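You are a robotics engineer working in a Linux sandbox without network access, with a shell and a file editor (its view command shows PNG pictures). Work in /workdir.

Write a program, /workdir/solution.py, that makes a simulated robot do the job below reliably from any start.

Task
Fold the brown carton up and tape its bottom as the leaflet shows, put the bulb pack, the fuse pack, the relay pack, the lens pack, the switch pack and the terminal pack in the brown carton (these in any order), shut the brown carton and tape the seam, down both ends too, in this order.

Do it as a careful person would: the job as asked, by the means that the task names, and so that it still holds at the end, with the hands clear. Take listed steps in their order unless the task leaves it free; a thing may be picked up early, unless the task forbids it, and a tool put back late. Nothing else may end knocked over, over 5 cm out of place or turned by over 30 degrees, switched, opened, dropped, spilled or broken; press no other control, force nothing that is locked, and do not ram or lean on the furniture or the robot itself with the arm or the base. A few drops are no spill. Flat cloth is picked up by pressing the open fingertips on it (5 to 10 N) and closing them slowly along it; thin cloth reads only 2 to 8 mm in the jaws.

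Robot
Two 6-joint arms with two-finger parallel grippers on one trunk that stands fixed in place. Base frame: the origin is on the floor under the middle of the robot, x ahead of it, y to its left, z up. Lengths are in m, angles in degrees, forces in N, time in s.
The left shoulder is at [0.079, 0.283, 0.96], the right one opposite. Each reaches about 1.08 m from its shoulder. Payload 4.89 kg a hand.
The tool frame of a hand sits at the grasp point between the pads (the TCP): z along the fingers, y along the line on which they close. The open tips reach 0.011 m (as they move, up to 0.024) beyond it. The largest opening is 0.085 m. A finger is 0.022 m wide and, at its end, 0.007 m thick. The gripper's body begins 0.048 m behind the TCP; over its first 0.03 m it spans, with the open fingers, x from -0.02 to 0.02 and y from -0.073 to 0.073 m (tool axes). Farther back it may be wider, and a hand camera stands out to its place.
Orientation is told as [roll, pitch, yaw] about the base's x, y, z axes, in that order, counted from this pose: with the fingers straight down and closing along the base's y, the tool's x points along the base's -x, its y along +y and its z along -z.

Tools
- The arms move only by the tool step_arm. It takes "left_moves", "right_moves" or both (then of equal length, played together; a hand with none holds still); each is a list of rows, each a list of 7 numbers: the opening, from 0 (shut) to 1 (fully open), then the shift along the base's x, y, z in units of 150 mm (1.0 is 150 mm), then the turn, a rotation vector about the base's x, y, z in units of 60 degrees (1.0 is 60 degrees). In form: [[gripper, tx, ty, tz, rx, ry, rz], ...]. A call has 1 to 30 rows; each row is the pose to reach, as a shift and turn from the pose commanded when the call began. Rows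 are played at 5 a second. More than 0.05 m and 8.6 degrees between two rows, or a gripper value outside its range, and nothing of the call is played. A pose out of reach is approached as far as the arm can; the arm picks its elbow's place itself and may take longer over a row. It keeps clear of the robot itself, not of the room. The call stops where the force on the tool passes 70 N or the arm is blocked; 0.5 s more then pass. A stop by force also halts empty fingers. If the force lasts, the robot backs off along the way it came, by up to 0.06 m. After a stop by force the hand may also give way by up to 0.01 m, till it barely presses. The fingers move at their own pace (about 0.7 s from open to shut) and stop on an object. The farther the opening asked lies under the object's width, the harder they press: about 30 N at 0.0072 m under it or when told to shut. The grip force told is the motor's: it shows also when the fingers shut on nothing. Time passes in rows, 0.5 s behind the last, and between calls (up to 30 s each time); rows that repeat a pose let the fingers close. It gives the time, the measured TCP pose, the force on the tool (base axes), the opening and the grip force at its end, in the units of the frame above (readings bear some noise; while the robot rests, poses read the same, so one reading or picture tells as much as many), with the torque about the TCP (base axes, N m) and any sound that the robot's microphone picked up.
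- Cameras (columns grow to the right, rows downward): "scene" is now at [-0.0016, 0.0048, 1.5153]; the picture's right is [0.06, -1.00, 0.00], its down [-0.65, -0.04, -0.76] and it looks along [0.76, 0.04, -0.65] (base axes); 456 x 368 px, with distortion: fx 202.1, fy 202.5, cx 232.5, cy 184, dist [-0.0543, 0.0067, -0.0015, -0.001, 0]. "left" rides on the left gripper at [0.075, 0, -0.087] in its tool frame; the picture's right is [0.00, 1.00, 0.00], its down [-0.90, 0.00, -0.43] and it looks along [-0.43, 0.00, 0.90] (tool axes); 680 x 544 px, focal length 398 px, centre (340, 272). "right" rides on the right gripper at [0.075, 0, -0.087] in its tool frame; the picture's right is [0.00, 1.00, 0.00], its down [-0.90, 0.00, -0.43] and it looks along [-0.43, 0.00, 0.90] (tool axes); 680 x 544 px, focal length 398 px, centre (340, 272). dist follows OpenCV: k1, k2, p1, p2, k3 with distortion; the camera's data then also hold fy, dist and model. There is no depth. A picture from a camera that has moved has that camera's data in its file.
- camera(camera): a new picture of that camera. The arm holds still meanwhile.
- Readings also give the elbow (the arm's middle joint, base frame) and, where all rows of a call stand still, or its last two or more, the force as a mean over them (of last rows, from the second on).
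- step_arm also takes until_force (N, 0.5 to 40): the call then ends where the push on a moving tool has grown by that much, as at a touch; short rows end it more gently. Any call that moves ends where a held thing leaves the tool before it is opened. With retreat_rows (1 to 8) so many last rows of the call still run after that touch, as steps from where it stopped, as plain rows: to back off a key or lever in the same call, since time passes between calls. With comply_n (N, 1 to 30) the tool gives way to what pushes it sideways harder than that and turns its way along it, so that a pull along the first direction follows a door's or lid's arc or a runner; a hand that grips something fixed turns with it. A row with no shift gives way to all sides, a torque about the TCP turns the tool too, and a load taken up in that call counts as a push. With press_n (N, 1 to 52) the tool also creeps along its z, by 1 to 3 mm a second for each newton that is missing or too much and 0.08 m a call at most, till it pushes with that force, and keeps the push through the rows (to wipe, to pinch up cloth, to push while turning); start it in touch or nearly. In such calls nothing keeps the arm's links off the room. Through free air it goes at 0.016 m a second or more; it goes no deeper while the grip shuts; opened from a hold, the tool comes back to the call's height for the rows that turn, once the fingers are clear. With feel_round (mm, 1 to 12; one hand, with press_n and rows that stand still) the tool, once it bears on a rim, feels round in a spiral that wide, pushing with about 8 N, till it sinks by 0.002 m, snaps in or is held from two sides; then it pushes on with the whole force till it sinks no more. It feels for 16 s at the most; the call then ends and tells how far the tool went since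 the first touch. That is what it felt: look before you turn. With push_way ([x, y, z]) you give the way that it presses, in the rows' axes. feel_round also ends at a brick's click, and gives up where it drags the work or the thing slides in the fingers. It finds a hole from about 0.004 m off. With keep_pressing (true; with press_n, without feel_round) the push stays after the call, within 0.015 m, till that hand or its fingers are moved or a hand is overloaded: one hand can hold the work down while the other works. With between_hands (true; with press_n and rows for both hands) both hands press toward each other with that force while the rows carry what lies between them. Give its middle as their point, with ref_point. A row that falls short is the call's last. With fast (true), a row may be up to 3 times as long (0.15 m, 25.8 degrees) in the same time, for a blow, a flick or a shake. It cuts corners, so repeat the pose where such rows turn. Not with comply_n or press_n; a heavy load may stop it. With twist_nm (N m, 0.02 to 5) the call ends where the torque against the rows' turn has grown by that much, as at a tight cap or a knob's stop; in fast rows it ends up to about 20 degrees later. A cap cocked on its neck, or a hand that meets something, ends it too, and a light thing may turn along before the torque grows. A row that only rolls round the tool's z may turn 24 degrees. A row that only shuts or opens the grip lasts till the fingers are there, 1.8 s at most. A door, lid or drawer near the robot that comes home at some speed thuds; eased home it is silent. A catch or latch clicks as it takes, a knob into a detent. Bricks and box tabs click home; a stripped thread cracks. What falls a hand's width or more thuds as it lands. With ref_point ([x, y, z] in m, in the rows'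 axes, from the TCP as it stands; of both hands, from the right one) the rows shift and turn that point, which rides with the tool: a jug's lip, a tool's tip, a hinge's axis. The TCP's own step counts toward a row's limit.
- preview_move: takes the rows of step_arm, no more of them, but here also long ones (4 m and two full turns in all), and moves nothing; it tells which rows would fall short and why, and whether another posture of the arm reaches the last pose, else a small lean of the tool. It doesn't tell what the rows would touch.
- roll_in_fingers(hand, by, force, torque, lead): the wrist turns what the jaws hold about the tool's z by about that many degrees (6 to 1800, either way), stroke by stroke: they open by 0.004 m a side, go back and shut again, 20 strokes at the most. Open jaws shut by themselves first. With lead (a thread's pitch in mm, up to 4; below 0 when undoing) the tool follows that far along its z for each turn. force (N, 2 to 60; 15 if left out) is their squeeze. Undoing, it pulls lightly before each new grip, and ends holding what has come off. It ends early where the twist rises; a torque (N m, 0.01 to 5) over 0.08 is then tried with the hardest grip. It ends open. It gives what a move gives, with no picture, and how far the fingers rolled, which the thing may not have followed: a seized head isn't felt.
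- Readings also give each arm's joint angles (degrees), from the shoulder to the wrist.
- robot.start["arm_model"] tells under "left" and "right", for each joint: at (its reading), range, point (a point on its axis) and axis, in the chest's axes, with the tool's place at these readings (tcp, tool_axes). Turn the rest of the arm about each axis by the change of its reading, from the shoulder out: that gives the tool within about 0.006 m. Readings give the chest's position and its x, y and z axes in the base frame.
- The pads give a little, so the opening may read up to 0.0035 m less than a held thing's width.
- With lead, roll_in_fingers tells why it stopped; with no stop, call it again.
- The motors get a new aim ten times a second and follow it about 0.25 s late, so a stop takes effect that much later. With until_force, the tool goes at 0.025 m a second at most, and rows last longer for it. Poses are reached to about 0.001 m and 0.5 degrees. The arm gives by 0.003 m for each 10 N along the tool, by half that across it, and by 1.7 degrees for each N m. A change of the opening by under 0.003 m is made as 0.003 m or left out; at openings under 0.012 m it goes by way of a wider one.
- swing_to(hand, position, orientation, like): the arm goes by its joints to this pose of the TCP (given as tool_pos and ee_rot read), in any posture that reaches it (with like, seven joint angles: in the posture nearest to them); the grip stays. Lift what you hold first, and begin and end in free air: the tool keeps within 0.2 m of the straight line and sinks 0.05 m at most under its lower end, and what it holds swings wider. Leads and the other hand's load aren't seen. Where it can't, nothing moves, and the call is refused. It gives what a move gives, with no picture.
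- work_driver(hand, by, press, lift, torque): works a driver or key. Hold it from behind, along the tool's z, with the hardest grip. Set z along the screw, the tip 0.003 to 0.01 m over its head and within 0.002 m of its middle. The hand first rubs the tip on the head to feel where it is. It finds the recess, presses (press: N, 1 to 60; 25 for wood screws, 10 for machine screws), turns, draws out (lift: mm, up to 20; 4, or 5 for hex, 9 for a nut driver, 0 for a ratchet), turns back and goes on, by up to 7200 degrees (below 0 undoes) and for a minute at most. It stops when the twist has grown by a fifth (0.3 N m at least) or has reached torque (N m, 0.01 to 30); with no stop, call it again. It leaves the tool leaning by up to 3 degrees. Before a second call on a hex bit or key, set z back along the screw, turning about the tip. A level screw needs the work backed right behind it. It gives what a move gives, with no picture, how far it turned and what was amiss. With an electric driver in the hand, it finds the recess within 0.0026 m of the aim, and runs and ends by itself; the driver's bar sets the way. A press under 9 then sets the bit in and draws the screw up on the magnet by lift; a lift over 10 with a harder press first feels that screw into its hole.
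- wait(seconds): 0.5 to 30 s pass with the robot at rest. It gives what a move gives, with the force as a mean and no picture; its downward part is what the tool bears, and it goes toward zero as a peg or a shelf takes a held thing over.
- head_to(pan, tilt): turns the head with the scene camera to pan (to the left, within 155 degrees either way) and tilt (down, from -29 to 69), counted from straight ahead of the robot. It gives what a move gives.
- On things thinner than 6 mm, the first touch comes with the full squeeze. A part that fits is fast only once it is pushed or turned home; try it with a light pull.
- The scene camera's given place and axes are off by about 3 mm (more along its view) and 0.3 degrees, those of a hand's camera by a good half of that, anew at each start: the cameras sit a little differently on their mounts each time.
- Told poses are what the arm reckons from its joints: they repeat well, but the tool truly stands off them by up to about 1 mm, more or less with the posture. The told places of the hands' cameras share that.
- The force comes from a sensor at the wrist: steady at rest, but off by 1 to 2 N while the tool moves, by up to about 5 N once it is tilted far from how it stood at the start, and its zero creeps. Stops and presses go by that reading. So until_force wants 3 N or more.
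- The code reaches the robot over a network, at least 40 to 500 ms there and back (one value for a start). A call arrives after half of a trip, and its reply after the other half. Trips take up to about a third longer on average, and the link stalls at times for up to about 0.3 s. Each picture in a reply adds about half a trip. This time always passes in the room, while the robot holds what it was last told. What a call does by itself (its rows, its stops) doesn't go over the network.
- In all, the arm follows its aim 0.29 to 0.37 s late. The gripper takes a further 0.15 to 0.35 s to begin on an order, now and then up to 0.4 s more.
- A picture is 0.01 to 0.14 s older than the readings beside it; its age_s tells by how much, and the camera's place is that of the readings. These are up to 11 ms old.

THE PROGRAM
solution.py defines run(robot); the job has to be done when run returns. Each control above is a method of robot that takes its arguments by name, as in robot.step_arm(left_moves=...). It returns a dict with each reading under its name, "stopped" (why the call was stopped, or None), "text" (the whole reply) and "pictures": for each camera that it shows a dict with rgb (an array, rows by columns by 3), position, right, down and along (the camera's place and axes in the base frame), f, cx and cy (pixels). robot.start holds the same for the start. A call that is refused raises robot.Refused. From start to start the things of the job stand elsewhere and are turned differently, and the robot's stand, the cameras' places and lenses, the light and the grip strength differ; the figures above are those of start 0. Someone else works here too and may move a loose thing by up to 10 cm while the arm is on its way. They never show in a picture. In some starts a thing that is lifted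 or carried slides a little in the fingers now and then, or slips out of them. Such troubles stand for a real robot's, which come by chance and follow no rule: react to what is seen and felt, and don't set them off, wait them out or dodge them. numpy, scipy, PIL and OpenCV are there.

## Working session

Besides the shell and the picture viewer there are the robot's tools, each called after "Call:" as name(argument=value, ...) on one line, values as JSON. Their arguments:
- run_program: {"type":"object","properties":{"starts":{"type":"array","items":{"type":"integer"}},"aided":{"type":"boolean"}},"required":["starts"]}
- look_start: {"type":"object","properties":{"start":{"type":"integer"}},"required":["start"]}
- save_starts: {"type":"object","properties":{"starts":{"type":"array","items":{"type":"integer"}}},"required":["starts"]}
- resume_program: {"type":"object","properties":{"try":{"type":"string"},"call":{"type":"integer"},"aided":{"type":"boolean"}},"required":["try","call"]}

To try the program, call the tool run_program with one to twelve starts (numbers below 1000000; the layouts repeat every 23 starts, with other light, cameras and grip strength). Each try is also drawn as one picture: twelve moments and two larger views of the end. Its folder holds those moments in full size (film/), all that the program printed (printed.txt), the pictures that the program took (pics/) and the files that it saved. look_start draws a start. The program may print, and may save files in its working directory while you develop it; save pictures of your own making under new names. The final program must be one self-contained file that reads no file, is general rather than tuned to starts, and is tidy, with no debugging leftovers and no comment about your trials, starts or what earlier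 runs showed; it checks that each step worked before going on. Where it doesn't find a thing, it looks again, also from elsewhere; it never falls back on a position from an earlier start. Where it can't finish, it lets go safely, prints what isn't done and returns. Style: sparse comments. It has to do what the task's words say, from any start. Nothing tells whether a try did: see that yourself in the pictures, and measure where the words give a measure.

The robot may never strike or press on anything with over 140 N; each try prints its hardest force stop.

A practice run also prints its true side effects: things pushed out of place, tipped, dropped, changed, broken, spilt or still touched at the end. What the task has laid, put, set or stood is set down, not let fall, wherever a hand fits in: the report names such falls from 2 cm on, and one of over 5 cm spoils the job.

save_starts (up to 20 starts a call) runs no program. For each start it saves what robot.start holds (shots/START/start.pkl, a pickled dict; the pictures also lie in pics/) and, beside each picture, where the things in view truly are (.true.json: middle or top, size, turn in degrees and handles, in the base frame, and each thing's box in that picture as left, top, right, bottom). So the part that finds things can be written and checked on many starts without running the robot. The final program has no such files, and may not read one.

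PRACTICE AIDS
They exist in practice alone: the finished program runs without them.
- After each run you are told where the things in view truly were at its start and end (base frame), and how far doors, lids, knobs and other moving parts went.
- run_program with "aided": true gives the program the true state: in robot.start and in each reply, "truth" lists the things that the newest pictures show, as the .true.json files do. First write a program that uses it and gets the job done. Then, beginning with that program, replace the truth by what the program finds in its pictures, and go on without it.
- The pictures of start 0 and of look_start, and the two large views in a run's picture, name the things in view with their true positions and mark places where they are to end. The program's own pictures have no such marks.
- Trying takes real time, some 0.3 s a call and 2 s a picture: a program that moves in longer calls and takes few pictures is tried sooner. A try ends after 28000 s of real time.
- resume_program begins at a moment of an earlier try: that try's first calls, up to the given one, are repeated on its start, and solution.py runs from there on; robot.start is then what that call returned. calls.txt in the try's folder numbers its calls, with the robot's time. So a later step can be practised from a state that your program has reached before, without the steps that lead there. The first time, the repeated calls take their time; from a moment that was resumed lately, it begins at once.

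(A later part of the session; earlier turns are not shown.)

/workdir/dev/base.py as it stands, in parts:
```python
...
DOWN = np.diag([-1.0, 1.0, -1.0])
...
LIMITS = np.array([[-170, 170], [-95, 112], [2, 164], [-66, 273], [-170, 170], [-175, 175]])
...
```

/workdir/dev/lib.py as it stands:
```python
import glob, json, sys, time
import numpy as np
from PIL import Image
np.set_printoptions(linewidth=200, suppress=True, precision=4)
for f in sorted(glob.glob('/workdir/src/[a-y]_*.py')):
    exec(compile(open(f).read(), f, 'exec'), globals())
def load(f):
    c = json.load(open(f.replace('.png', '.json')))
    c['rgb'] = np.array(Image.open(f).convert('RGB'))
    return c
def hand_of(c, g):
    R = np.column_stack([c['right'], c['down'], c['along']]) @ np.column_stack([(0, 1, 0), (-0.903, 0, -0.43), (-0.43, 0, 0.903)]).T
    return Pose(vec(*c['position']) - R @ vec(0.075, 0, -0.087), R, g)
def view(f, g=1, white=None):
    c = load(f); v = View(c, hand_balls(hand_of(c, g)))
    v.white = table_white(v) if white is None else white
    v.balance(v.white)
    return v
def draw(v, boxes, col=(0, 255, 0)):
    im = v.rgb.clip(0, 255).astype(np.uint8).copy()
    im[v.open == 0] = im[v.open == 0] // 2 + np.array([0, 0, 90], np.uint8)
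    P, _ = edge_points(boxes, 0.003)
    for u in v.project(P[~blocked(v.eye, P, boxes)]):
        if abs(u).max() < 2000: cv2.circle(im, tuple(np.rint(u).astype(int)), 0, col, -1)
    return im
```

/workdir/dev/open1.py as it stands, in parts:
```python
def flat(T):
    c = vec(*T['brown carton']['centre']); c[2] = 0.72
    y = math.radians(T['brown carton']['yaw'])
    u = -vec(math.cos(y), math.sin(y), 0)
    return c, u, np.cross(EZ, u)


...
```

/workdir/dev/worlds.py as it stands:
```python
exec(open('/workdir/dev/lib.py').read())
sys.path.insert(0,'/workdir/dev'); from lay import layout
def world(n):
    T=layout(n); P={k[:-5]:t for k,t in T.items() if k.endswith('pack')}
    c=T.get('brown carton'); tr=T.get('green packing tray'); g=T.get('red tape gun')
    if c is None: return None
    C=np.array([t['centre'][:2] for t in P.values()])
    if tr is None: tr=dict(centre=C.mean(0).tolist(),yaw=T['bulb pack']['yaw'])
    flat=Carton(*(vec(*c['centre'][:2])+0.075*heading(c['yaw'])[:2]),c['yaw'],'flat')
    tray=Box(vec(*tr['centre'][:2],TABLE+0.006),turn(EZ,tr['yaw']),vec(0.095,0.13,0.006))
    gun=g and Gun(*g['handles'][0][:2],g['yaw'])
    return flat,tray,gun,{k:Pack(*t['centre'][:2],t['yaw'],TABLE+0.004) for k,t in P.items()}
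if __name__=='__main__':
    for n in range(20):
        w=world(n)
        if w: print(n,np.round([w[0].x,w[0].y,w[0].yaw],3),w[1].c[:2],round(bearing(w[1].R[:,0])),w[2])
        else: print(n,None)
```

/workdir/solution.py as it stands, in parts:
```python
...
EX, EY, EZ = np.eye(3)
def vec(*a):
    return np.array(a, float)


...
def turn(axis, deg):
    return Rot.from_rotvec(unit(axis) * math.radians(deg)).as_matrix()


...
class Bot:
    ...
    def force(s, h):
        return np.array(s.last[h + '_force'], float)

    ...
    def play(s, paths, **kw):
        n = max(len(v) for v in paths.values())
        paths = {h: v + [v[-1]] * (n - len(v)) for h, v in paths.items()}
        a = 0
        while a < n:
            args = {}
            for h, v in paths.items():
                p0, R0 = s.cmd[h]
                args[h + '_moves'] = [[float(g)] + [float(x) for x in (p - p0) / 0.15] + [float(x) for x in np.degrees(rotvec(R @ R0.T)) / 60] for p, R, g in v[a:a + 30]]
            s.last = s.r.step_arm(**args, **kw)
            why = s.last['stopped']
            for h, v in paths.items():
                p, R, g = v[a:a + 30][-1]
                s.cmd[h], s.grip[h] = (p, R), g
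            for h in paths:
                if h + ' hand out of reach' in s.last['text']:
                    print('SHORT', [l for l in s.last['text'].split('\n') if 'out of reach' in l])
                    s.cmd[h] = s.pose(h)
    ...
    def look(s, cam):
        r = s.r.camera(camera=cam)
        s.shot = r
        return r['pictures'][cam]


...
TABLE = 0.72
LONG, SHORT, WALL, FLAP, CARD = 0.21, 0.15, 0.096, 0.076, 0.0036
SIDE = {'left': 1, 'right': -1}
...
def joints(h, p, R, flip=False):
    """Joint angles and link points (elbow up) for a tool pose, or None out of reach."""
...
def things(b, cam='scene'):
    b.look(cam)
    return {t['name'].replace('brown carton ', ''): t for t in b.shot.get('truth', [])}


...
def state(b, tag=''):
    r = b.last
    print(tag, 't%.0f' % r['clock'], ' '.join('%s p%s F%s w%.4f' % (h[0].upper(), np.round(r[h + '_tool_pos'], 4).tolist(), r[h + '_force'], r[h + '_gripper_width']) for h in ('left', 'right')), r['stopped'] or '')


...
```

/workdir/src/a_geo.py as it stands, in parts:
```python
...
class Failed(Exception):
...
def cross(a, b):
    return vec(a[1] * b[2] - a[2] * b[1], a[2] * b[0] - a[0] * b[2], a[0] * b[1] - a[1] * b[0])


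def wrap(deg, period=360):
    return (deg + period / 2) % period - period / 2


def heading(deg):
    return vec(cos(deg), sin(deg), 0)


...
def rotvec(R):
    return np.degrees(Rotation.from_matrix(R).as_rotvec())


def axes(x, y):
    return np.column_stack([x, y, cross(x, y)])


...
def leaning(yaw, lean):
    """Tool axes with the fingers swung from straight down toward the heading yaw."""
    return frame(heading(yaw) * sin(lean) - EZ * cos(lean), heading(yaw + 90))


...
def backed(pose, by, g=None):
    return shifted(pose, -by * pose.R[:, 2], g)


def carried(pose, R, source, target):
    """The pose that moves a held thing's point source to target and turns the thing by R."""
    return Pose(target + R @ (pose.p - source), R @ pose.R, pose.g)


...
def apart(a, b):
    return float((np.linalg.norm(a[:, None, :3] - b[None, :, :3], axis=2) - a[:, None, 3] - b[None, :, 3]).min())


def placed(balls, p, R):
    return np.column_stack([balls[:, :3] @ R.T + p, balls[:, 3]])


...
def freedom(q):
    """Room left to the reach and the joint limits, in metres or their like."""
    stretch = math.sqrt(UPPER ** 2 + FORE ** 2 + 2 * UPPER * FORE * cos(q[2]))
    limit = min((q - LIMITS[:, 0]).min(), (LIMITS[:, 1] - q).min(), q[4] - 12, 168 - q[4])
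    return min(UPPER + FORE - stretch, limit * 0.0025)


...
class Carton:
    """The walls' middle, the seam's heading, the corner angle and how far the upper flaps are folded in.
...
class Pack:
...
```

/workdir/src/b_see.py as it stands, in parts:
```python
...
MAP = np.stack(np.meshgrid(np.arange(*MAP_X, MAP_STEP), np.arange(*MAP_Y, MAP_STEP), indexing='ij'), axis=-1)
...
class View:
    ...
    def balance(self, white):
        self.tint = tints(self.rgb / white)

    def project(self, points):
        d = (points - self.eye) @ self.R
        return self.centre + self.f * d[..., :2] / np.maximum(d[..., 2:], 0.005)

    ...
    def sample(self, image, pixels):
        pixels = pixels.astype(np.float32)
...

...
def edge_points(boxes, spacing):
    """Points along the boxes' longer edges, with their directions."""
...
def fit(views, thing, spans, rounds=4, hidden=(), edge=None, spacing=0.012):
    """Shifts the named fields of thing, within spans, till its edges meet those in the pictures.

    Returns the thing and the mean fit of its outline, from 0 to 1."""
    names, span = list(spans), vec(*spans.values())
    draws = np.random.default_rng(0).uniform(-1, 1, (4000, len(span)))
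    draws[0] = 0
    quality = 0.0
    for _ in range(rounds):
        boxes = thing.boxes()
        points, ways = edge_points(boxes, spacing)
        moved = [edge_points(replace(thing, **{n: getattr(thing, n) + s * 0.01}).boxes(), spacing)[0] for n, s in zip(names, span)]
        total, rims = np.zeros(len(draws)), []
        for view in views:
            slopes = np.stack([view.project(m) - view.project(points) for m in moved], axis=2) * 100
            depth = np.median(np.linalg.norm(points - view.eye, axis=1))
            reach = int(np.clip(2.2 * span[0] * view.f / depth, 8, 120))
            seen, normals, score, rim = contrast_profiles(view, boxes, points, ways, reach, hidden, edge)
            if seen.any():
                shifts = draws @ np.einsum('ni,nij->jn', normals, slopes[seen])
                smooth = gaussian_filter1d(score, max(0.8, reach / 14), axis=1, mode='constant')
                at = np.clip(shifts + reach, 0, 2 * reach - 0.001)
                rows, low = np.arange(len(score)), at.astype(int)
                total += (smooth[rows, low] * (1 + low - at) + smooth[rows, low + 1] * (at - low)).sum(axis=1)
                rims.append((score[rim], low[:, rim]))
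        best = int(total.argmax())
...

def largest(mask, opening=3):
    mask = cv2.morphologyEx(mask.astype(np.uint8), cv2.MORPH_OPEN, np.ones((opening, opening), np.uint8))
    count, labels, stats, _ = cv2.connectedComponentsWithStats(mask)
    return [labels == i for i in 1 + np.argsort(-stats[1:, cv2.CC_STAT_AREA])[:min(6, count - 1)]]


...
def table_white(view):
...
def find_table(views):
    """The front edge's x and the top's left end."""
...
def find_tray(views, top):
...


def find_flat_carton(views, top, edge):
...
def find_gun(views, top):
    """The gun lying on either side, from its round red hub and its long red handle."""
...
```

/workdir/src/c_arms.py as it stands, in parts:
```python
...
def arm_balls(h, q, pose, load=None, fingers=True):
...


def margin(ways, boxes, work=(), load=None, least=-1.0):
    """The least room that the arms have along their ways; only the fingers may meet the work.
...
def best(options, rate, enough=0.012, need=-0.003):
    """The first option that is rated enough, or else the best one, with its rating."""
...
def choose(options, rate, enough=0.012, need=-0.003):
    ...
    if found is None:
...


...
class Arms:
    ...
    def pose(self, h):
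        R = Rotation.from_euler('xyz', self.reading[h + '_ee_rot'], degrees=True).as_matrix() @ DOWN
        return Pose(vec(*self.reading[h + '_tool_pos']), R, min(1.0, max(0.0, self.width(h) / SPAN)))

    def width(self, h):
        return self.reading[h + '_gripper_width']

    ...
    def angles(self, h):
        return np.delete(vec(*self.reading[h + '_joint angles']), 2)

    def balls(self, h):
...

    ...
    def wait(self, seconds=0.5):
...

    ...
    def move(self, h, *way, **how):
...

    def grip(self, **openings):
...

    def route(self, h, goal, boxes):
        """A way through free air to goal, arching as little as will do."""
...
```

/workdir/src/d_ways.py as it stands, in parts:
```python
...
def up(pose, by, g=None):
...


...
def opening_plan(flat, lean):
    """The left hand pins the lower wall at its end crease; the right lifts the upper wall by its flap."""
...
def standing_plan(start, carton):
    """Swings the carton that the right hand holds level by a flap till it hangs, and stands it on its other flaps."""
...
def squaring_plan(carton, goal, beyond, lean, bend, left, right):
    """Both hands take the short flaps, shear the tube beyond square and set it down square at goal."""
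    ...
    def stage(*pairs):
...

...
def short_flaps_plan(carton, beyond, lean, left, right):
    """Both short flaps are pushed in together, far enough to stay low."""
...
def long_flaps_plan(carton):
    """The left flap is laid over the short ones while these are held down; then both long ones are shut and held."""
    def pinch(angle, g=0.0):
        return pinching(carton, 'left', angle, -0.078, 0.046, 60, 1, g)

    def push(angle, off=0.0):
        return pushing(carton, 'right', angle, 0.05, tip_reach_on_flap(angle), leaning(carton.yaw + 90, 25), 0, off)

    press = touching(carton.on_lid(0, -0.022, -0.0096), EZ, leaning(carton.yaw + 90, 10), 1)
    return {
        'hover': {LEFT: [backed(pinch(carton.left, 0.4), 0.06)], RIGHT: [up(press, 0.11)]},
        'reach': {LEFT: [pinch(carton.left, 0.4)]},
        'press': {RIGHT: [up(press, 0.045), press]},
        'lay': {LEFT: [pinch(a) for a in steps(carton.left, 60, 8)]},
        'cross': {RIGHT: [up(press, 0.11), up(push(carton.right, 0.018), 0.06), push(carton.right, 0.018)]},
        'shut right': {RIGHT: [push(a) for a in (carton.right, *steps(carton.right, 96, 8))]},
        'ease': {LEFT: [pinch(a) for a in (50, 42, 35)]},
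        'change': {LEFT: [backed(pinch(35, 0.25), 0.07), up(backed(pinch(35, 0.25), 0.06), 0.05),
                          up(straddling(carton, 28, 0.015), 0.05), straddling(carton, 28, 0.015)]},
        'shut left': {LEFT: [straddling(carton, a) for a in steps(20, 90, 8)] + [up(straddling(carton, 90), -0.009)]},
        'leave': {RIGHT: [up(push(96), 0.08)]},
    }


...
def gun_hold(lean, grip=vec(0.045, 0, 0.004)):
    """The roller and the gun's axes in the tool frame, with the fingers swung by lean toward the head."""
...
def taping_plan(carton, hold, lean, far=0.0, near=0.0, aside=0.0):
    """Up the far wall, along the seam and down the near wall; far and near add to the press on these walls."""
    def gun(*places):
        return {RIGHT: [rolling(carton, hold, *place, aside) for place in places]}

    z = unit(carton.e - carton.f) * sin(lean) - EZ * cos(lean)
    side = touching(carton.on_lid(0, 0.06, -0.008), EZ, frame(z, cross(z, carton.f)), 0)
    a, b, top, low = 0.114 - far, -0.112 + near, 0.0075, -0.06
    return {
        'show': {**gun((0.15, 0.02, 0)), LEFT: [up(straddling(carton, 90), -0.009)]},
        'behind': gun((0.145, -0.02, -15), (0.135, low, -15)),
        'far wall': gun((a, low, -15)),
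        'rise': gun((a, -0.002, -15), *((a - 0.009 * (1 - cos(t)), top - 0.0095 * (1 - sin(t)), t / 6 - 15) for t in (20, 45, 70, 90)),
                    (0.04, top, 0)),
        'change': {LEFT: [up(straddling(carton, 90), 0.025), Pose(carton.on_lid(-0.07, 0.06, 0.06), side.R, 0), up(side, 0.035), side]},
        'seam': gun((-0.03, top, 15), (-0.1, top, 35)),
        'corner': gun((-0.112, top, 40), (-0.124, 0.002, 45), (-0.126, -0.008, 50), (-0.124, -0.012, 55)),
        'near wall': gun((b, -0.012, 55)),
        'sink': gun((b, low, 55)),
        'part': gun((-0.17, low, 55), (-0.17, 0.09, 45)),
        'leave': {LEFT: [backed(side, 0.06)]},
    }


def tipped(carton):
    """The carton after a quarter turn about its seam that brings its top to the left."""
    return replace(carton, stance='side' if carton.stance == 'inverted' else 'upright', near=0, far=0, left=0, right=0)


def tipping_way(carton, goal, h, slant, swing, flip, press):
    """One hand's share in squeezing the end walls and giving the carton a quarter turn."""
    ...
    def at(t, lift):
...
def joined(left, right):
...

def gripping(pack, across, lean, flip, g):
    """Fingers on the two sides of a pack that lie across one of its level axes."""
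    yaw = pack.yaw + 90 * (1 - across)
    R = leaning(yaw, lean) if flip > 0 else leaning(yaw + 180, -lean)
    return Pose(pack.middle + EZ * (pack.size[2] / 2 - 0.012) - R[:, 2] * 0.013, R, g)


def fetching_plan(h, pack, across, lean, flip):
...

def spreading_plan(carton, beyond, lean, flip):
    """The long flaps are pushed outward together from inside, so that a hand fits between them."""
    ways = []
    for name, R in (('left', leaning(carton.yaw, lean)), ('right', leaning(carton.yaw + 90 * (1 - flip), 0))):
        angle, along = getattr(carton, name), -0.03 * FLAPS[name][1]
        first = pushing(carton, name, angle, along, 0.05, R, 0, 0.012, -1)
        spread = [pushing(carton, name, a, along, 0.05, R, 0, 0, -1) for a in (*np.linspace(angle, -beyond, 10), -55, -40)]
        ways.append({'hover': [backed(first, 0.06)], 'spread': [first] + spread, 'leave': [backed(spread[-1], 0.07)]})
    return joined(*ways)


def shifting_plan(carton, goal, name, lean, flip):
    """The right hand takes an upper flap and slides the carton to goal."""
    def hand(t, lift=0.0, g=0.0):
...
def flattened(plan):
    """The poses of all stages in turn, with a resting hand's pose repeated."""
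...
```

```bash
cd /workdir; python3 - <<'E'
s=open('src/d_ways.py').read()
old=s[s.index('def gripping('):s.index('def spreading_plan(')]
new='''def fetching_plan(h, pack, across, lean, half_turns):
    """Fingers on the upper half of the two sides that lie across one of the pack's level axes."""
    R = leaning(pack.yaw + 90 * (1 - across) + 180 * half_turns, lean)
    grasp = Pose(pack.middle + EZ * (pack.size[2] / 2 - 0.012) - R[:, 2] * 0.013, R, (pack.size[across] + 0.022) / SPAN)
    return {'hover': {h: [backed(grasp, 0.08)]}, 'reach': {h: [grasp]}, 'lift': {h: [up(grasp, 0.05)]}}


def setting_plan(h, pack, grasp, goal, toward, roll, high):
    """Sets the held pack down at goal, rolled onto the lower edge that faces the way toward."""
    width = abs(grasp.R[:, 1] @ turn(EZ, pack.yaw)) @ pack.size
    edge = goal.middle + toward * width / 2 - EZ * pack.size[2] / 2
    level = carried(grasp, turn(EZ, goal.yaw - pack.yaw), pack.middle, goal.middle)
    pose = carried(level, turn(cross(EZ, toward), roll), edge, edge)._replace(g=(width - 0.005) / SPAN)
    free = pose._replace(g=(width + 0.01) / SPAN)
    return {'hover': {h: [up(pose, high)]}, 'sink': {h: [up(pose, z) for z in steps(high, 0, 0.04)]},
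            'release': {h: [free] * 3}, 'leave': {h: [backed(free, 0.025), up(backed(free, 0.025), high - 0.025)]}}


def slot(carton, column, row):
    """The place for a pack on the carton's floor; the outer columns lie on the short flaps."""
    return Pack(*carton.at(0.062 * column, 0.033 * row, 0)[:2], carton.yaw + 90, TABLE + CARD * (1 + abs(column)))


'''
s=s.replace(old,new)
open('src/d_ways.py','w').write(s)

s=open('src/b_see.py').read()
s=s.replace('''            depth = np.median(np.linalg.norm(points - view.eye, axis=1))
            reach = int(np.clip(2.2 * span[0] * view.f / depth, 8, 120))
''','''            inside = view.sample(view.open, view.project(points)[None])[0] > 0
            if not inside.any():
                continue
            reach = int(np.clip(np.percentile(np.linalg.norm(slopes[inside], axis=1).sum(axis=1), 90), 8, 120))
''')
s=s.replace("draws = np.random.default_rng(0).uniform(-1, 1, (4000, len(span)))","draws = np.random.default_rng(0).uniform(-1, 1, (min(4000, 40 ** len(span)), len(span)))")
s=s.replace('''def largest(mask''','''def fit_carton(views, guess, edge, far, free=()):
    """The carton within far of the guess, with the angles named in free fitted as well."""
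    place = dict(x=far, y=far, yaw=far * 400)
    carton, _ = fit(views, guess, {**place, 'corner': 14} if 'corner' in free else place, 3, edge=edge)
    for name in FLAPS:
        if name in free:
            carton, _ = fit(views, carton, {name: 22}, 2, edge=edge)
    return fit(views, carton, dict(x=0.003, y=0.003, yaw=1.5, **dict.fromkeys(free, 3)), 3, edge=edge)


def largest(mask''')
s+='''

def find_roller(view, hand, hold):
    """The hold with the roller where its tape is seen; the jaws fix the plane that it lies in."""
    ahead, _, across = (hand.R @ hold.R).T
    a, b = np.meshgrid(np.arange(-0.05, 0.05, 0.001), np.arange(-0.08, 0.08, 0.001), indexing='ij')
    pixels = view.project(hand.p + hand.R @ hold.roller + a[..., None] * ahead + b[..., None] * across)
    light, warm, green = np.moveaxis(view.sample(view.tint, pixels), -1, 0)
    tape = ((warm > 0.36) & (np.abs(green) < 0.09) & (view.sample(view.open, pixels) > 0)).astype(np.float32)
    pattern = np.full((26, 58), -1.0, np.float32)
    pattern[:18, 5:53] = 1
    score = cv2.matchTemplate(tape, pattern, cv2.TM_CCORR) / (pattern > 0).sum()
    i, j = np.unravel_index(score.argmax(), score.shape)
    if score[i, j] < 0.55:
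        return None
    roller = hold.roller + hold.R @ vec(a[i + 18, 0] - ROLLER_RADIUS - 0.001, 0, b[0, j + 29] - 0.0005)
    return gun_hold(90 - math.degrees(math.atan2(-roller[0], roller[2])) - 1.2)._replace(roller=roller)
'''
open('src/b_see.py','w').write(s)
E
cat > src/e_job.py <<'E'


# ---------------------------------------------------------------- the job

FLIPS = list(itertools.product((1, -1), repeat=2))
SQUARINGS = [(lean, bend, left, -right) for bend in (0, 20) for lean in (0, 15) for left, right in FLIPS]
SHORT_FOLDS = [(lean, *flips) for lean in (20, 10, 0) for flips in FLIPS]
SIDE_HOLDS = [(50,), (58,), (42,)]
TIPPINGS = list(itertools.product((45, 30, 60, 20), (60, 75, 45, 90), (1, -1)))
SHIFTINGS = list(itertools.product(('right', 'left'), (0, 20, -20), (1, -1)))
SURVEYS = [((0.62, 0.16, 1.2, 0), (0.62, -0.4, 1.2, 0)), ((0.66, 0.02, 1.25, 5), (0.66, -0.6, 1.25, 5)),
           ((0.7, 0.3, 1.15, 10), (0.7, -0.25, 1.15, 10))]
GUN_LEAN, GUN_SAG = 35, 6


def footprint(boxes):
    points, _ = edge_points(boxes, 0.02)
    return np.column_stack([points, np.zeros(len(points))])


def walls(carton):
    return carton.boxes()[::2] if carton.stance in ('inverted', 'upright') else carton.boxes()


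def gun_balls(hold):
    return placed(GUN_BALLS, hold.roller - hold.R @ ROLLER, hold.R)


def moved(a, b):
    return math.hypot(a.x - b.x, a.y - b.y) + abs(wrap(a.yaw - b.yaw, 180)) * 0.002


class Job(Arms):
    def __init__(self, robot):
        super().__init__(robot)
        self.white = {}
        self.edge = self.end = self.tray = self.carton = self.gun = self.gun_place = self.hold = None
        self.packs, self.packed = {}, {}

    # -------------------------------------------------------- what stands where

    def table(self):
        return Box(vec(self.edge + 0.4, -0.4, TABLE - 0.04), np.eye(3), vec(0.4, 1.0, 0.04))

    def things(self):
        """What stands on the table, apart from the carton."""
        boxes = [Box(vec(self.edge + 0.62, -0.4, TABLE), np.eye(3), vec(0.2, 1.0, 0.2))]
        boxes += self.gun.boxes() if self.gun and not self.hold else []
        if self.packs or self.packed:
            return boxes + [self.tray] + [box for pack in self.packs.values() for box in pack.boxes()]
        return boxes + [self.tray._replace(half=self.tray.half + (0, 0, 0.036))]

    def scenery(self):
        return [self.table()] + self.things()

    def on_table(self):
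        return (MAP[..., 0] > self.edge + 0.004) & (MAP[..., 0] < self.edge + 0.45) & (MAP[..., 1] < self.end - 0.004)

    def travel(self, h, goal):
        boxes = self.scenery() + self.carton.boxes() if self.carton else [Box(vec(1.0, 0, 0.7), np.eye(3), vec(0.5, 1.5, 0.12))]
        self.move(h, *self.route(h, goal, boxes))

    def park(self, h):
        self.travel(h, REST[h]._replace(g=self.aim[h].g))

    def arrive(self, ways):
        """Takes the hands to the first poses of their ways; one that is in the other's way makes room first."""
        goals = {h: way[0] for h, way in ways.items()}
        for h, goal in goals.items():
            there = arm_balls(h, joints(h, goal), goal, self.load[h])
            if apart(there, self.balls(OTHER[h])) < 0.03 and math.dist(self.aim[h].p, goal.p) > 0.03:
                self.park(OTHER[h])
            self.travel(h, goal)

    def views(self, *hands):
        views = self.look(*hands)
        for h, view in zip(hands, views):
            if h not in self.white:
                self.white[h] = table_white(view)
            view.balance(self.white[h])
        return views

    def overview(self, poses):
        self.arrive({h: [Pose(vec(x, y, z), leaning(0, lean), 1)] for h, (x, y, z, lean) in zip(SIDE, poses)})
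        return self.views(LEFT, RIGHT)

    def survey(self):
        views, carton = [], None
        for poses in SURVEYS:
            views += self.overview(poses)
            self.edge, self.end = find_table(views) or (None, None)
            if self.edge:
                self.tray = self.tray or find_tray(views, self.on_table())
                self.gun = self.gun or find_gun(views, self.on_table())
                carton = carton or find_flat_carton(views, self.on_table(), self.edge)
            if self.tray and self.gun and carton:
                self.carton, self.gun_place = carton, self.gun
                return
        raise Failed('the carton, the tray or the tape gun was not found')

    def see_carton(self, hands, free=(), far=0.012):
        """Corrects the carton's place from where the hands are; searches for it if it is not there."""
        carton, quality = fit_carton(self.views(*hands), self.carton, self.edge, far, free)
        if quality < 0.5:
            raise Failed('the carton is not where it was')
        self.carton = carton

    def prepare(self, build, options, free=(), work=walls, boxes=None):
        """Chooses a plan, hovers at its start and makes sure that the carton is where the plan has it."""
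        for _ in range(4):
            before = self.carton
            option = choose(options, lambda o, least: margin(flattened(build(before, *o)), boxes or self.scenery(),
                                                             work(before), self.load, least))
            hover = build(before, *option)['hover']
            self.arrive(hover)
            self.see_carton(hover, free)
            if moved(before, self.carton) < 0.015:
                plan = build(self.carton, *option)
                self.do(plan['hover'])
                return plan
        raise Failed('the carton does not stay in place')

    def pinch(self, *hands):
        self.grip(**dict.fromkeys(hands, 0.0))
        self.check_pinch(*hands)

    def check_pinch(self, *hands):
        if not all(0.001 < self.width(h) < 0.009 for h in hands):
            raise Failed('a flap is not in the fingers')

    # -------------------------------------------------------- folding

    def spots(self, carton, yaws, insets, clear):
        """Places for the carton, as far to the left as the other things allow."""
        things = self.things()
        for inset, yaw in itertools.product(insets, yaws):
            places = (replace(carton, x=self.edge + inset, y=y, yaw=yaw) for y in np.arange(-0.14, -0.5, -0.01))
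            yield from itertools.islice((spot for spot in places if gap(footprint(walls(spot)), things) > clear), 1)

    def room_for(self, build, options, carton, least, load=None):
        boxes = [self.table()] + self.things()
        return best(options, lambda o, low: margin(flattened(build(*o)), boxes, walls(carton), load, low), need=least)[1]

    def work_spot(self, stance, clears):
        """Where both arms have room to square, shut and tape the carton."""
        hold = gun_hold(GUN_LEAN + GUN_SAG)

        def rate(spot, least):
            tasks = [(lambda *o: short_flaps_plan(spot, 125, *o), SHORT_FOLDS, None),
                     (lambda *o: taping_plan(spot, hold, *o), SIDE_HOLDS, None)]
            if stance == 'inverted':
                tasks.append((lambda *o: squaring_plan(sheared(spot), spot, 130, *o), SQUARINGS, None))
            room = 1.0
            for build, options, load in tasks:
                room = min(room, best(options, lambda o, low: margin(flattened(build(*o)), [self.table()], (), load, low), need=least)[1])
                if room <= least:
                    break
            return room

        blank = Carton(0, 0, 0, stance)
        return choose((spot for clear in clears for spot in self.spots(blank, (-48, -54, -42), (0.105, 0.09, 0.078), clear)), rate)

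    def stand_carton(self):
        self.spot = self.work_spot('inverted', (0.03, 0.018))
        plan = self.prepare(opening_plan, [(20,), (30,), (40,)], work=lambda flat: [self.table()], boxes=self.things())
        self.do(plan['near'], step=0.02)
        self.do(plan['pin'], step=0.004)
        self.do(plan['scoop'], step=0.003)
        self.do(plan['reach'], step=0.004, angle=3)
        self.pinch(RIGHT)
        self.do(plan['open'], step=0.02)
        self.do(plan['leave'])
        self.check_pinch(RIGHT)
        self.park(LEFT)
        standing = sheared(self.spot)
        plan = standing_plan(self.aim[RIGHT], standing)
        self.do(plan['swing'], step=0.02, angle=5)
        self.check_pinch(RIGHT)
        self.do(plan['stand'], step=0.005)
        self.grip(right=0.3)
        self.do(plan['leave'])
        self.carton = standing

    def square_carton(self):
        beyond = 130
        for _ in range(3):
            plan = self.prepare(lambda carton, *o: squaring_plan(carton, self.spot, beyond, *o), SQUARINGS, ('corner',))
            self.do(plan['reach'], step=0.015, guard=12)
            self.pinch(LEFT, RIGHT)
            self.do(plan['shear'], step=0.02)
            self.grip(left=0.6, right=0.6)
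            self.do(plan['leave'])
            self.carton = self.spot
            self.see_carton(SIDE, ('corner',))
            if abs(self.carton.corner - 90) < 5:
                return
            beyond = 134 if self.carton.corner < 90 else 70
        raise Failed('the carton does not stay square')

    def fold_short_flaps(self):
        for beyond in (125, 135):
            plan = self.prepare(lambda carton, *o: short_flaps_plan(carton, beyond, *o), SHORT_FOLDS, tuple(FLAPS))
            self.do(plan['fold'], step=0.02, guard=20)
            self.do(plan['leave'])
            self.carton = replace(self.carton, near=64, far=64)
            self.see_carton(SIDE, ('near', 'far'))
            if min(self.carton.near, self.carton.far) > 50:
                return
        raise Failed('the short flaps do not stay down')

    def fold_long_flaps(self):
        """Ends with the left hand holding both flaps shut."""
        plan = self.prepare(long_flaps_plan, [()], ('left', 'right'))
        self.do(plan['reach'], step=0.02)
        self.pinch(LEFT)
        self.do(plan['press'], step=0.02, guard=25)
        self.do(plan['lay'], guard=25)
        self.do(plan['cross'])
        self.do(plan['shut right'], step=0.02, guard=25)
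        self.do(plan['ease'])
        self.grip(left=0.25)
        self.do(plan['change'])
        self.do(plan['shut left'], step=0.015)
        self.do(plan['leave'])
        self.carton = replace(self.carton, near=90, far=90, left=90, right=90)
        self.see_carton([RIGHT], far=0.008)

    # -------------------------------------------------------- taping

    def gun_grasp(self, gun, lean):
        return Pose(gun.middle + heading(gun.yaw) * 0.045 + EZ * 0.004, leaning(gun.yaw, lean), 0.6)

    def take_gun(self):
        grasp = self.gun_grasp(self.gun, GUN_LEAN)
        self.travel(RIGHT, backed(grasp, 0.12))
        self.views(RIGHT)
        self.move(RIGHT, grasp, step=0.02)
        self.grip(right=0.0)
        self.check_gun()
        self.hold = gun_hold(GUN_LEAN + GUN_SAG)
        self.load[RIGHT] = gun_balls(self.hold)
        self.move(RIGHT, up(grasp, 0.01, 0), step=0.005)
        self.move(RIGHT, up(grasp, 0.09, 0), step=0.02)
        self.check_gun()

    def check_gun(self):
        if not 0.015 < self.width(RIGHT) < 0.03:
            raise Failed('the tape gun is not in the hand')

    def put_gun_back(self):
        R = turn(EZ, self.gun_place.yaw) @ self.hold.R.T
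        rest = Pose(self.gun_place.middle + turn(EZ, self.gun_place.yaw) @ ROLLER - R @ self.hold.roller, R, 0)
        self.travel(RIGHT, up(rest, 0.08))
        self.move(RIGHT, up(rest, 0.02), step=0.02)
        self.move(RIGHT, rest, step=0.004)
        self.grip(right=0.6)
        self.hold = self.load[RIGHT] = None
        self.gun = self.gun_place
        self.move(RIGHT, backed(rest, 0.11, 0.6))

    def bear(self, stage, way, force):
        """Finds the extra press that makes the roller push along way with about that force."""
        self.wait()
        free, extra = self.force(RIGHT), -0.003
        for _ in range(6):
            self.do(stage(extra), step=0.003)
            self.wait()
            missing = force + (self.force(RIGHT) - free) @ way
            if abs(missing) < 0.8:
                return extra
            extra += float(np.clip(missing / 800, -0.004, 0.004))
        raise Failed('the roller does not meet the wall')

    def tape_seam(self):
        carton = self.carton
        lean, = choose(SIDE_HOLDS, lambda o, least: margin(flattened(taping_plan(carton, self.hold, *o)), [self.table()], least=least))

        def plan(**press):
            return taping_plan(carton, self.hold, lean, **press)

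        self.travel(RIGHT, plan()['show'][RIGHT][0])
        hold = find_roller(self.views(LEFT)[0], self.pose(RIGHT), self.hold)
        if not hold:
            raise Failed('the roller of the tape gun was not seen')
        self.hold, self.load[RIGHT] = hold, gun_balls(hold)
        self.do(plan()['behind'], step=0.02)
        far = self.bear(lambda extra: plan(far=extra)['far wall'], -carton.e, 5)
        self.do(plan(far=far)['rise'], step=0.005)
        self.do(plan()['change'])
        self.do(plan()['seam'], step=0.006)
        self.do(plan()['corner'], step=0.004)
        near = self.bear(lambda extra: plan(near=extra)['near wall'], carton.e, 5)
        self.do(plan(near=near)['sink'], step=0.004)
        self.do(plan()['part'], step=0.008)
        self.do(plan()['leave'])

    def seal(self):
        self.fold_short_flaps()
        self.fold_long_flaps()
        self.take_gun()
        self.tape_seam()
        self.put_gun_back()

    # -------------------------------------------------------- turning over

    def tip_carton(self):
        carton = self.carton

        def options(h, goal, least):
            def rate(o, low):
                way = tipping_way(carton, goal, h, *o, 0.003)
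                return min(margin({h: sum(way.values(), [])}, self.scenery(), least=low),
                           margin({h: way['hover'] + way['near']}, [], carton.boxes()) + 0.005,
                           margin({h: way['leave']}, [], goal.boxes()) + 0.005)
            return best(TIPPINGS, rate, 0.015, least)

        goal = choose(self.spots(tipped(carton), (-88, -80, -96), (0.1, 0.085, 0.12), 0.03),
                      lambda spot, least: min(options(h, spot, least)[1] for h in (RIGHT, LEFT)))
        ways = {h: options(h, goal, -0.003)[0] for h in SIDE}

        def build(carton, press=0.002):
            return joined(*(tipping_way(carton, goal, h, *ways[h], press) for h in SIDE))

        plan = self.prepare(build, [()], work=lambda carton: [])
        self.do(plan['near'], step=0.02)
        self.wait()
        free, press = self.force(RIGHT) - self.force(LEFT), -0.001
        for _ in range(8):
            plan = build(self.carton, press)
            self.do(plan['squeeze'], step=0.002)
            self.wait()
            squeeze = (self.force(RIGHT) - self.force(LEFT) - free) @ carton.e / 2
            if squeeze > 9:
                break
            press += 0.0015 if squeeze < 5 else 0.001
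        else:
            raise Failed('the hands do not meet the carton')
        self.do(plan['carry'], step=0.015, angle=5)
        self.do(plan['set'], step=0.004)
        self.do(plan['leave'], step=0.015)
        self.carton = goal
        self.see_carton(SIDE)

    def turn_over(self):
        while self.carton.stance != 'upright':
            self.tip_carton()

    def shift_carton(self, goal):
        self.park(LEFT)
        plan = self.prepare(lambda carton, *o: shifting_plan(carton, goal, *o), SHIFTINGS, ('left', 'right'))
        self.do(plan['reach'], step=0.015, guard=12)
        self.pinch(RIGHT)
        self.do(plan['slide'], step=0.015, angle=5)
        self.grip(right=0.4)
        self.do(plan['leave'])
        self.carton = replace(self.carton, x=goal.x, y=goal.y, yaw=goal.yaw)
        self.see_carton([RIGHT])

    def open_wide(self):
        self.spot = self.work_spot('upright', (0.05, 0.035, 0.02))
        if moved(self.carton, self.spot) > 0.015:
            self.shift_carton(self.spot)
        for beyond in (72, 85):
            plan = self.prepare(lambda carton, *o: spreading_plan(carton, beyond, *o), [(20, -1), (20, 1), (35, -1), (35, 1)], ('left', 'right'))
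            self.do(plan['spread'], step=0.02, guard=20)
            self.do(plan['leave'])
            self.carton = replace(self.carton, left=-36, right=-36)
            self.see_carton(SIDE, ('left', 'right'))
            if max(self.carton.left, self.carton.right) < -28:
                return
        raise Failed('the long flaps do not stay apart')


def sheared(spot):
    """How the carton stands, a little short of its spot, before it is squared."""
    return replace(spot, x=spot.x - 0.015 * spot.e[0], y=spot.y - 0.015 * spot.e[1], corner=30)
E
cat > dev/wrap.py <<'E'


# ======================================================= development harness
import pickle, os, time, traceback
np.set_printoptions(suppress=True, precision=4, linewidth=200)


class Counter:
    def __init__(self, robot, n):
        self.r, self.n, self.start, self.Refused, self.truth = robot, n, robot.start, robot.Refused, {}

    def __getattr__(self, name):
        def call(**kw):
            self.n += 1
            out = getattr(self.r, name)(**kw)
            if name == 'camera':
                self.truth.update({t['name']: t for t in out.get('truth') or []})
            elif name == 'step_arm':
                self.truth = {}
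            odd = [l for l in out['text'].split('\n') if re.search('stopped|out of reach|leant|thud|touch', l)]
            if odd: print('   #%d' % self.n, ' | '.join(odd)[:260])
            return out
        return call


def fmt(c):
    if c is None: return 'None'
    if isinstance(c, Carton):
        return '%s(%.4f %.4f %.1f c%.0f n%.0f f%.0f r%.0f l%.0f)' % (c.stance[:3], c.x, c.y, c.yaw, c.corner, c.near, c.far, c.right, c.left)
    return '(%.4f %.4f %.1f)' % (c.x, c.y, c.yaw)


def truth_line(T, c):
    H = {''.join(w[0] for w in n.replace('brown carton ', '').split()): t for n, t in T.items() if 'now' in t and 'carton' in n}
    b, s = T.get('brown carton'), ''
    if b:
        if c.stance == 'flat': m = vec(*b['centre']) + c.e * 0.075
        elif c.stance == 'side': m = vec(*b['centre'])
        else:
            k = 1 if (vec(*b['centre']) - c.middle) @ c.f < 0 else -1
            cor = H['lw']['now'] if 'lw' in H else 90
            yaw = c.yaw + wrap(b['yaw'] - c.yaw, 180)
            m = vec(*b['centre']) + k * (heading(yaw + cor) * 0.075 + heading(yaw + 90) * 0.0018)
        s = 'err e%.1f f%.1f yaw%.1f' % ((c.middle - m) @ c.e * 1000, (c.middle - m) @ c.f * 1000, wrap(c.yaw - b['yaw'], 180))
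    return s + ' ' + ' '.join('%s=%.0f' % (k, t['now']) for k, t in sorted(H.items()) if k[-1] == 'f' or k == 'lw')


_fit_carton = fit_carton
LAST = {}


def fit_carton(views, guess, edge, far, free=()):
    out = _fit_carton(views, guess, edge, far, free)
    job = LAST['job']
    print('   #%d see %s q%.2f %s' % (job.robot.n, fmt(out[0]), out[1], truth_line(job.robot.truth, out[0])))
    dump('fit', dict(views=[v.rec for v in views], guess=vars(guess), edge=edge, far=far, free=free, out=vars(out[0]), truth=job.robot.truth))
    return out


def dump(kind, data):
    pickle.dump(data, open('%s_%03d.pkl' % (kind, LAST['job'].robot.n), 'wb'))


def freeze(v):
    if isinstance(v, (Carton, Pack, Gun)): return ('@', type(v).__name__, vars(v))
    if isinstance(v, (Pose, Box, Hold)): return ('@', type(v).__name__, v._asdict())
    if isinstance(v, dict): return {k: freeze(x) for k, x in v.items()}
    return v


def thaw(v):
    if isinstance(v, tuple) and len(v) == 3 and isinstance(v[0], str) and v[0] == '@': return globals()[v[1]](**v[2])
    if isinstance(v, dict): return {k: thaw(x) for k, x in v.items()}
    return v


class Dev(Job):
    def views(self, *hands):
        views = super().views(*hands)
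        for i, (h, v) in enumerate(zip(hands, views)):
            v.rec = dict(n=self.robot.n - len(hands) + 1 + i, h=h, white=self.white[h], balls=np.vstack([self.balls(LEFT), self.balls(RIGHT)]),
                         pose={k: self.pose(k)._asdict() for k in SIDE})
            pickle.dump(v.rec, open('view_%03d.pkl' % v.rec['n'], 'wb'))
        return views

    def mark(self, name):
        print('== #%d t%.0f %s %s' % (self.robot.n, self.reading['clock'], name, fmt(self.carton)))
        dump('state', {k: freeze(v) for k, v in vars(self).items() if k not in ('robot', 'reading')})

    def show(self, tag=''):
        print('   #%d %s' % (self.robot.n, tag), ' '.join('%s F%s w%.4f' % (h[0], self.reading[h + '_force'], self.width(h)) for h in SIDE))


def traced(name):
    def method(self, *a, **k):
        self.mark(name)
        return getattr(Job, name)(self, *a, **k)
    setattr(Dev, name, method)


for _n in TRACE:
    traced(_n)


def run(robot):
    n = int(re.search(r'state_(\d+)', RESUME).group(1)) if RESUME else 0
    job = LAST['job'] = Dev(Counter(robot, n))
    if RESUME:
        vars(job).update(thaw(pickle.load(open(RESUME, 'rb'))))
    try:
        script(job)
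    except Exception:
        job.show('failed')
        print(''.join(traceback.format_exc().splitlines(True)[-9:]))
    job.mark('end')
E
cat > dev/build <<'E'
#!/usr/bin/env python3
# build [steps,comma,separated|all] [state file]
import sys,glob
src=''.join(open(f).read() for f in sorted(glob.glob('/workdir/src/[a-z]_*.py')))
if len(sys.argv)>1:
    steps=sys.argv[1]; res=sys.argv[2] if len(sys.argv)>2 else ''
    if res and not res.startswith('/'): res='/workdir/runs/'+res
    src+='\nRESUME=%r\nTRACE=%r\n'%(res,open('/workdir/dev/trace.txt').read().split())
    src+=open('/workdir/dev/wrap.py').read()
    if steps.endswith('.py'): src+='\n'+open(steps).read()
    else: src+='\ndef script(job):\n'+''.join('    job.%s\n'%(s if '(' in s else s+'()') for s in steps.split(','))
open('/workdir/solution.py','w').write(src); compile(src,'solution.py','exec'); print(len(src.splitlines()),'lines')
E
chmod +x dev/build; echo "stand_carton square_carton fold_short_flaps fold_long_flaps take_gun tape_seam put_gun_back tip_carton shift_carton open_wide" > dev/trace.txt
dev/build survey,stand_carton,square_carton,seal,turn_over,open_wide
```

```text
1588 lines
```

```bash
cd /workdir; wc -l src/*.py; cat > dev/dry.py <<'E'
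exec(open('/workdir/dev/worlds.py').read().split("if __name__")[0])
import pickle, traceback
EDGE={0:.63,2:.676,6:.676,9:.676,11:.584,12:.584,13:.63,16:.676,17:.676,1:.584,5:.584,7:.676,8:.63,10:.63,14:.676,15:.584,19:.63}
class Fake:
    Refused=type('Refused',(Exception,),{})
    def __init__(s):
        s.p={LEFT:Pose(vec(.7064,.3743,1.0026),DOWN,1),RIGHT:Pose(vec(.58,-.208,.968),DOWN,1)}; s.t=0; s.n=0; s.start=s.read(); s.bad=[]
    def read(s):
        r=dict(stopped=None,text='',clock=s.t)
        for h,p in s.p.items():
            q=joints(h,p)
            r.update({h+'_tool_pos':p.p,h+'_ee_rot':Rotation.from_matrix(p.R@DOWN.T).as_euler('xyz',degrees=True),h+'_gripper_width':p.g*SPAN,h+'_force':[0,0,0],h+'_joint angles':np.insert(q,2,0)})
        return r
    def wait(s,seconds): s.t+=seconds; s.n+=1; return s.read()
    def step_arm(s,until_force=None,**m):
        s.n+=1
        for k,rows in m.items():
            h=k[:-6]; a=b=s.p[h]; assert 1<=len(rows)<=30
            for r in rows:
                c=Pose(a.p+vec(*r[1:4])*.15,Rotation.from_rotvec(np.radians(vec(*r[4:])*60)).as_matrix()@a.R,r[0])
                assert math.dist(b.p,c.p)<=.05 and np.linalg.norm(rotvec(c.R@b.R.T))<=8.6 and 0<=r[0]<=1,(r,)
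                q=joints(h,c); q0=joints(h,b)
                if q is None or freedom(q)<-0.031 or (q<LIMITS[:,0]).any() or (q>LIMITS[:,1]).any() or abs(q-q0).max()>100: raise Failed('FAKE reach %s %s %s'%(h,c.p,q))
                b=c
            s.p[h]=b
        s.t+=len(rows)*.2+.5
        return s.read()
class Dry(Job):
    def check_pinch(s,*h): pass
    def check_gun(s): pass
    def check_pack(s,*a): pass
    def check_tape(s): pass
    def see_carton(s,*a,**k): pass
    def see_gun(s,*a,**k): pass
    def see_pack(s,name,*a,**k): return s.packs[name]
    def views(s,*h): return [None]*len(h)
    def bear(s,stage,way,force): s.do(stage(0)); return 0
    def force(s,h):
        s.k=getattr(s,'k',0)+1
        return -SIDE[h]*s.carton.e*10*((s.k-1)//2%2)
find_roller=lambda v,p,hold:hold
def setup(n):
    if n==17:
        W=pickle.load(open('/workdir/dev/worlds.pkl','rb'))[17]; tray=Box(*W[2]); flat=Carton(.85,-.31,-90,'flat'); gun=Gun(*W[4]); packs=world(16)[3]
        packs={k:replace(p,x=p.x+.012,y=p.y+.022) for k,p in packs.items()}
    else: flat,tray,gun,packs=world(n)
    j=Dry(Fake()); j.edge=EDGE[n]; j.end=tray.c[1]+.165; j.tray=tray; j.carton=flat
    j.gun=j.gun_place=gun or Gun(j.edge+.115,flat.y-.3-.08*(n==13),10); j.true_packs=packs
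    return j
if __name__=='__main__':
  for n in map(int,sys.argv[2].split(',')) if len(sys.argv)>2 else sorted(EDGE):
    j=setup(n); t0=time.time(); out=[]
    try:
        j.overview(SURVEYS[0])
        for st in sys.argv[1].split(','):
            getattr(j,st)(); out.append('%s(%.2f %.2f %d)'%(st[:4],j.carton.x-j.edge,j.carton.y,j.carton.yaw))
        print(n,'ok',*out[-4:],'t%.0f calls %d cpu %.0f'%(j.robot.t,j.robot.n,time.time()-t0))
    except Exception as e:
        print(n,'FAIL',*out[-2:],repr(e)[:120],[f.name+':%d'%f.lineno for f in traceback.extract_tb(e.__traceback__)][1:5])
E
python3 dev/dry.py stand_carton,square_carton,seal,turn_over,open_wide,seal 0,2,11
```

```text
  329 src/a_geo.py
  300 src/b_see.py
  189 src/c_arms.py
  268 src/d_ways.py
  376 src/e_job.py
 1462 total
0 ok seal(0.10 -0.14 -48) turn(0.10 -0.14 -88) open(0.10 -0.14 -48) seal(0.10 -0.14 -48) t431 calls 155 cpu 2
2 FAIL Failed('there is no room for the arms') ['stand_carton:165', 'prepare:112', 'choose:58']
11 FAIL Failed('there is no room for the arms') ['stand_carton:165', 'prepare:112', 'choose:58']
```

```bash
cd /workdir; cat > /tmp/t6.py <<'E'
__name__='x'; exec(open('/workdir/dev/dry.py').read())
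def why(plan,boxes,work):
    out={}
    for st,ways in plan.items():
        for h,way in ways.items():
            for p in way:
                q=joints(h,p)
                if q is None: out[h[0]+'reach']=(-1,st); continue
                for k,v in (('free',freedom(q)),('box',gap(arm_balls(h,q,p),boxes)),('work',gap(arm_balls(h,q,p,fingers=False),work))):
                    if v<out.get(h[0]+k,(0.012,))[0]: out[h[0]+k]=(round(float(v),3),st)+((q.round().astype(int).tolist(),) if k=='free' else ())
    return out
if len(sys.argv)==1:
  for n in sorted(EDGE):
    j=setup(n)
    for lean in(20,35): print(n,lean,why(opening_plan(j.carton,lean),j.things(),[j.table()]))
E
python3 /tmp/t6.py
```

```text
0 20 {'rwork': (0.011, 'scoop')}
0 35 {'lbox': (-0.013, 'pin'), 'rwork': (0.011, 'scoop')}
1 20 {}
1 35 {'lbox': (-0.013, 'pin')}
2 20 {'lreach': (-1, 'leave'), 'rwork': (0.011, 'scoop')}
2 35 {'lfree': (0.009, 'open', [21, 85, 17, 116, 58, -65]), 'lbox': (-0.013, 'pin'), 'rwork': (0.011, 'scoop')}
5 20 {'rwork': (0.011, 'scoop'), 'lbox': (-0.001, 'open'), 'rfree': (-0.001, 'open', [10, 70, 113, 273, 102, -90])}
5 35 {'lbox': (-0.013, 'pin'), 'rwork': (0.011, 'scoop'), 'rfree': (-0.001, 'open', [10, 70, 113, 273, 102, -90])}
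6 20 {'lreach': (-1, 'leave')}
6 35 {'lreach': (-1, 'leave')}
7 20 {}
7 35 {'lbox': (-0.013, 'pin')}
8 20 {'rwork': (0.011, 'scoop'), 'lbox': (-0.003, 'open')}
8 35 {'lbox': (-0.013, 'pin'), 'rwork': (0.011, 'scoop')}
9 20 {}
9 35 {'lbox': (-0.002, 'pin')}
10 20 {'lfree': (0.004, 'hover', [17, 76, 12, 85, 70, -97]), 'lbox': (0.012, 'open'), 'lreach': (-1, 'leave')}
10 35 {'lfree': (0.006, 'hover', [13, 76, 14, 83, 56, -103]), 'lbox': (0.003, 'open'), 'lreach': (-1, 'leave')}
11 20 {'rfree': (-0.025, 'open', [-5, 68, 126, -76, 73, -90])}
11 35 {'lbox': (-0.013, 'pin'), 'rfree': (-0.025, 'open', [-5, 68, 126, -76, 73, -90])}
12 20 {'rfree': (-0.027, 'open', [0, 66, 128, 284, 86, -90])}
12 35 {'rfree': (-0.027, 'open', [0, 66, 128, 284, 86, -90])}
13 20 {'rwork': (0.011, 'scoop')}
13 35 {'rwork': (0.011, 'scoop')}
14 20 {'rwork': (0.011, 'scoop')}
14 35 {'lbox': (-0.013, 'pin'), 'rwork': (0.011, 'scoop')}
15 20 {'rwork': (0.011, 'scoop'), 'lbox': (0.001, 'open'), 'rfree': (0.01, 'open', [19, 70, 109, 269, 112, -90])}
15 35 {'lbox': (-0.013, 'pin'), 'rwork': (0.011, 'scoop'), 'rfree': (0.01, 'open', [19, 70, 109, 269, 112, -90])}
16 20 {'lreach': (-1, 'leave'), 'rwork': (0.011, 'scoop')}
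16 35 {'lreach': (-1, 'leave'), 'rwork': (0.011, 'scoop'), 'lfree': (0.0, 'open', [16, 90, 3, 100, 56, -78]), 'lbox': (0.0, 'open')}
17 20 {'lreach': (-1, 'hover'), 'lfree': (0.001, 'open', [23, 88, 5, 101, 72, -66]), 'rwork': (0.011, 'scoop'), 'lbox': (-0.005, 'open')}
17 35 {'lbox': (-0.013, 'pin'), 'rwork': (0.011, 'scoop')}
19 20 {'rwork': (0.011, 'scoop'), 'lbox': (0.007, 'open')}
19 35 {'lbox': (-0.013, 'pin'), 'rwork': (0.011, 'scoop')}
```

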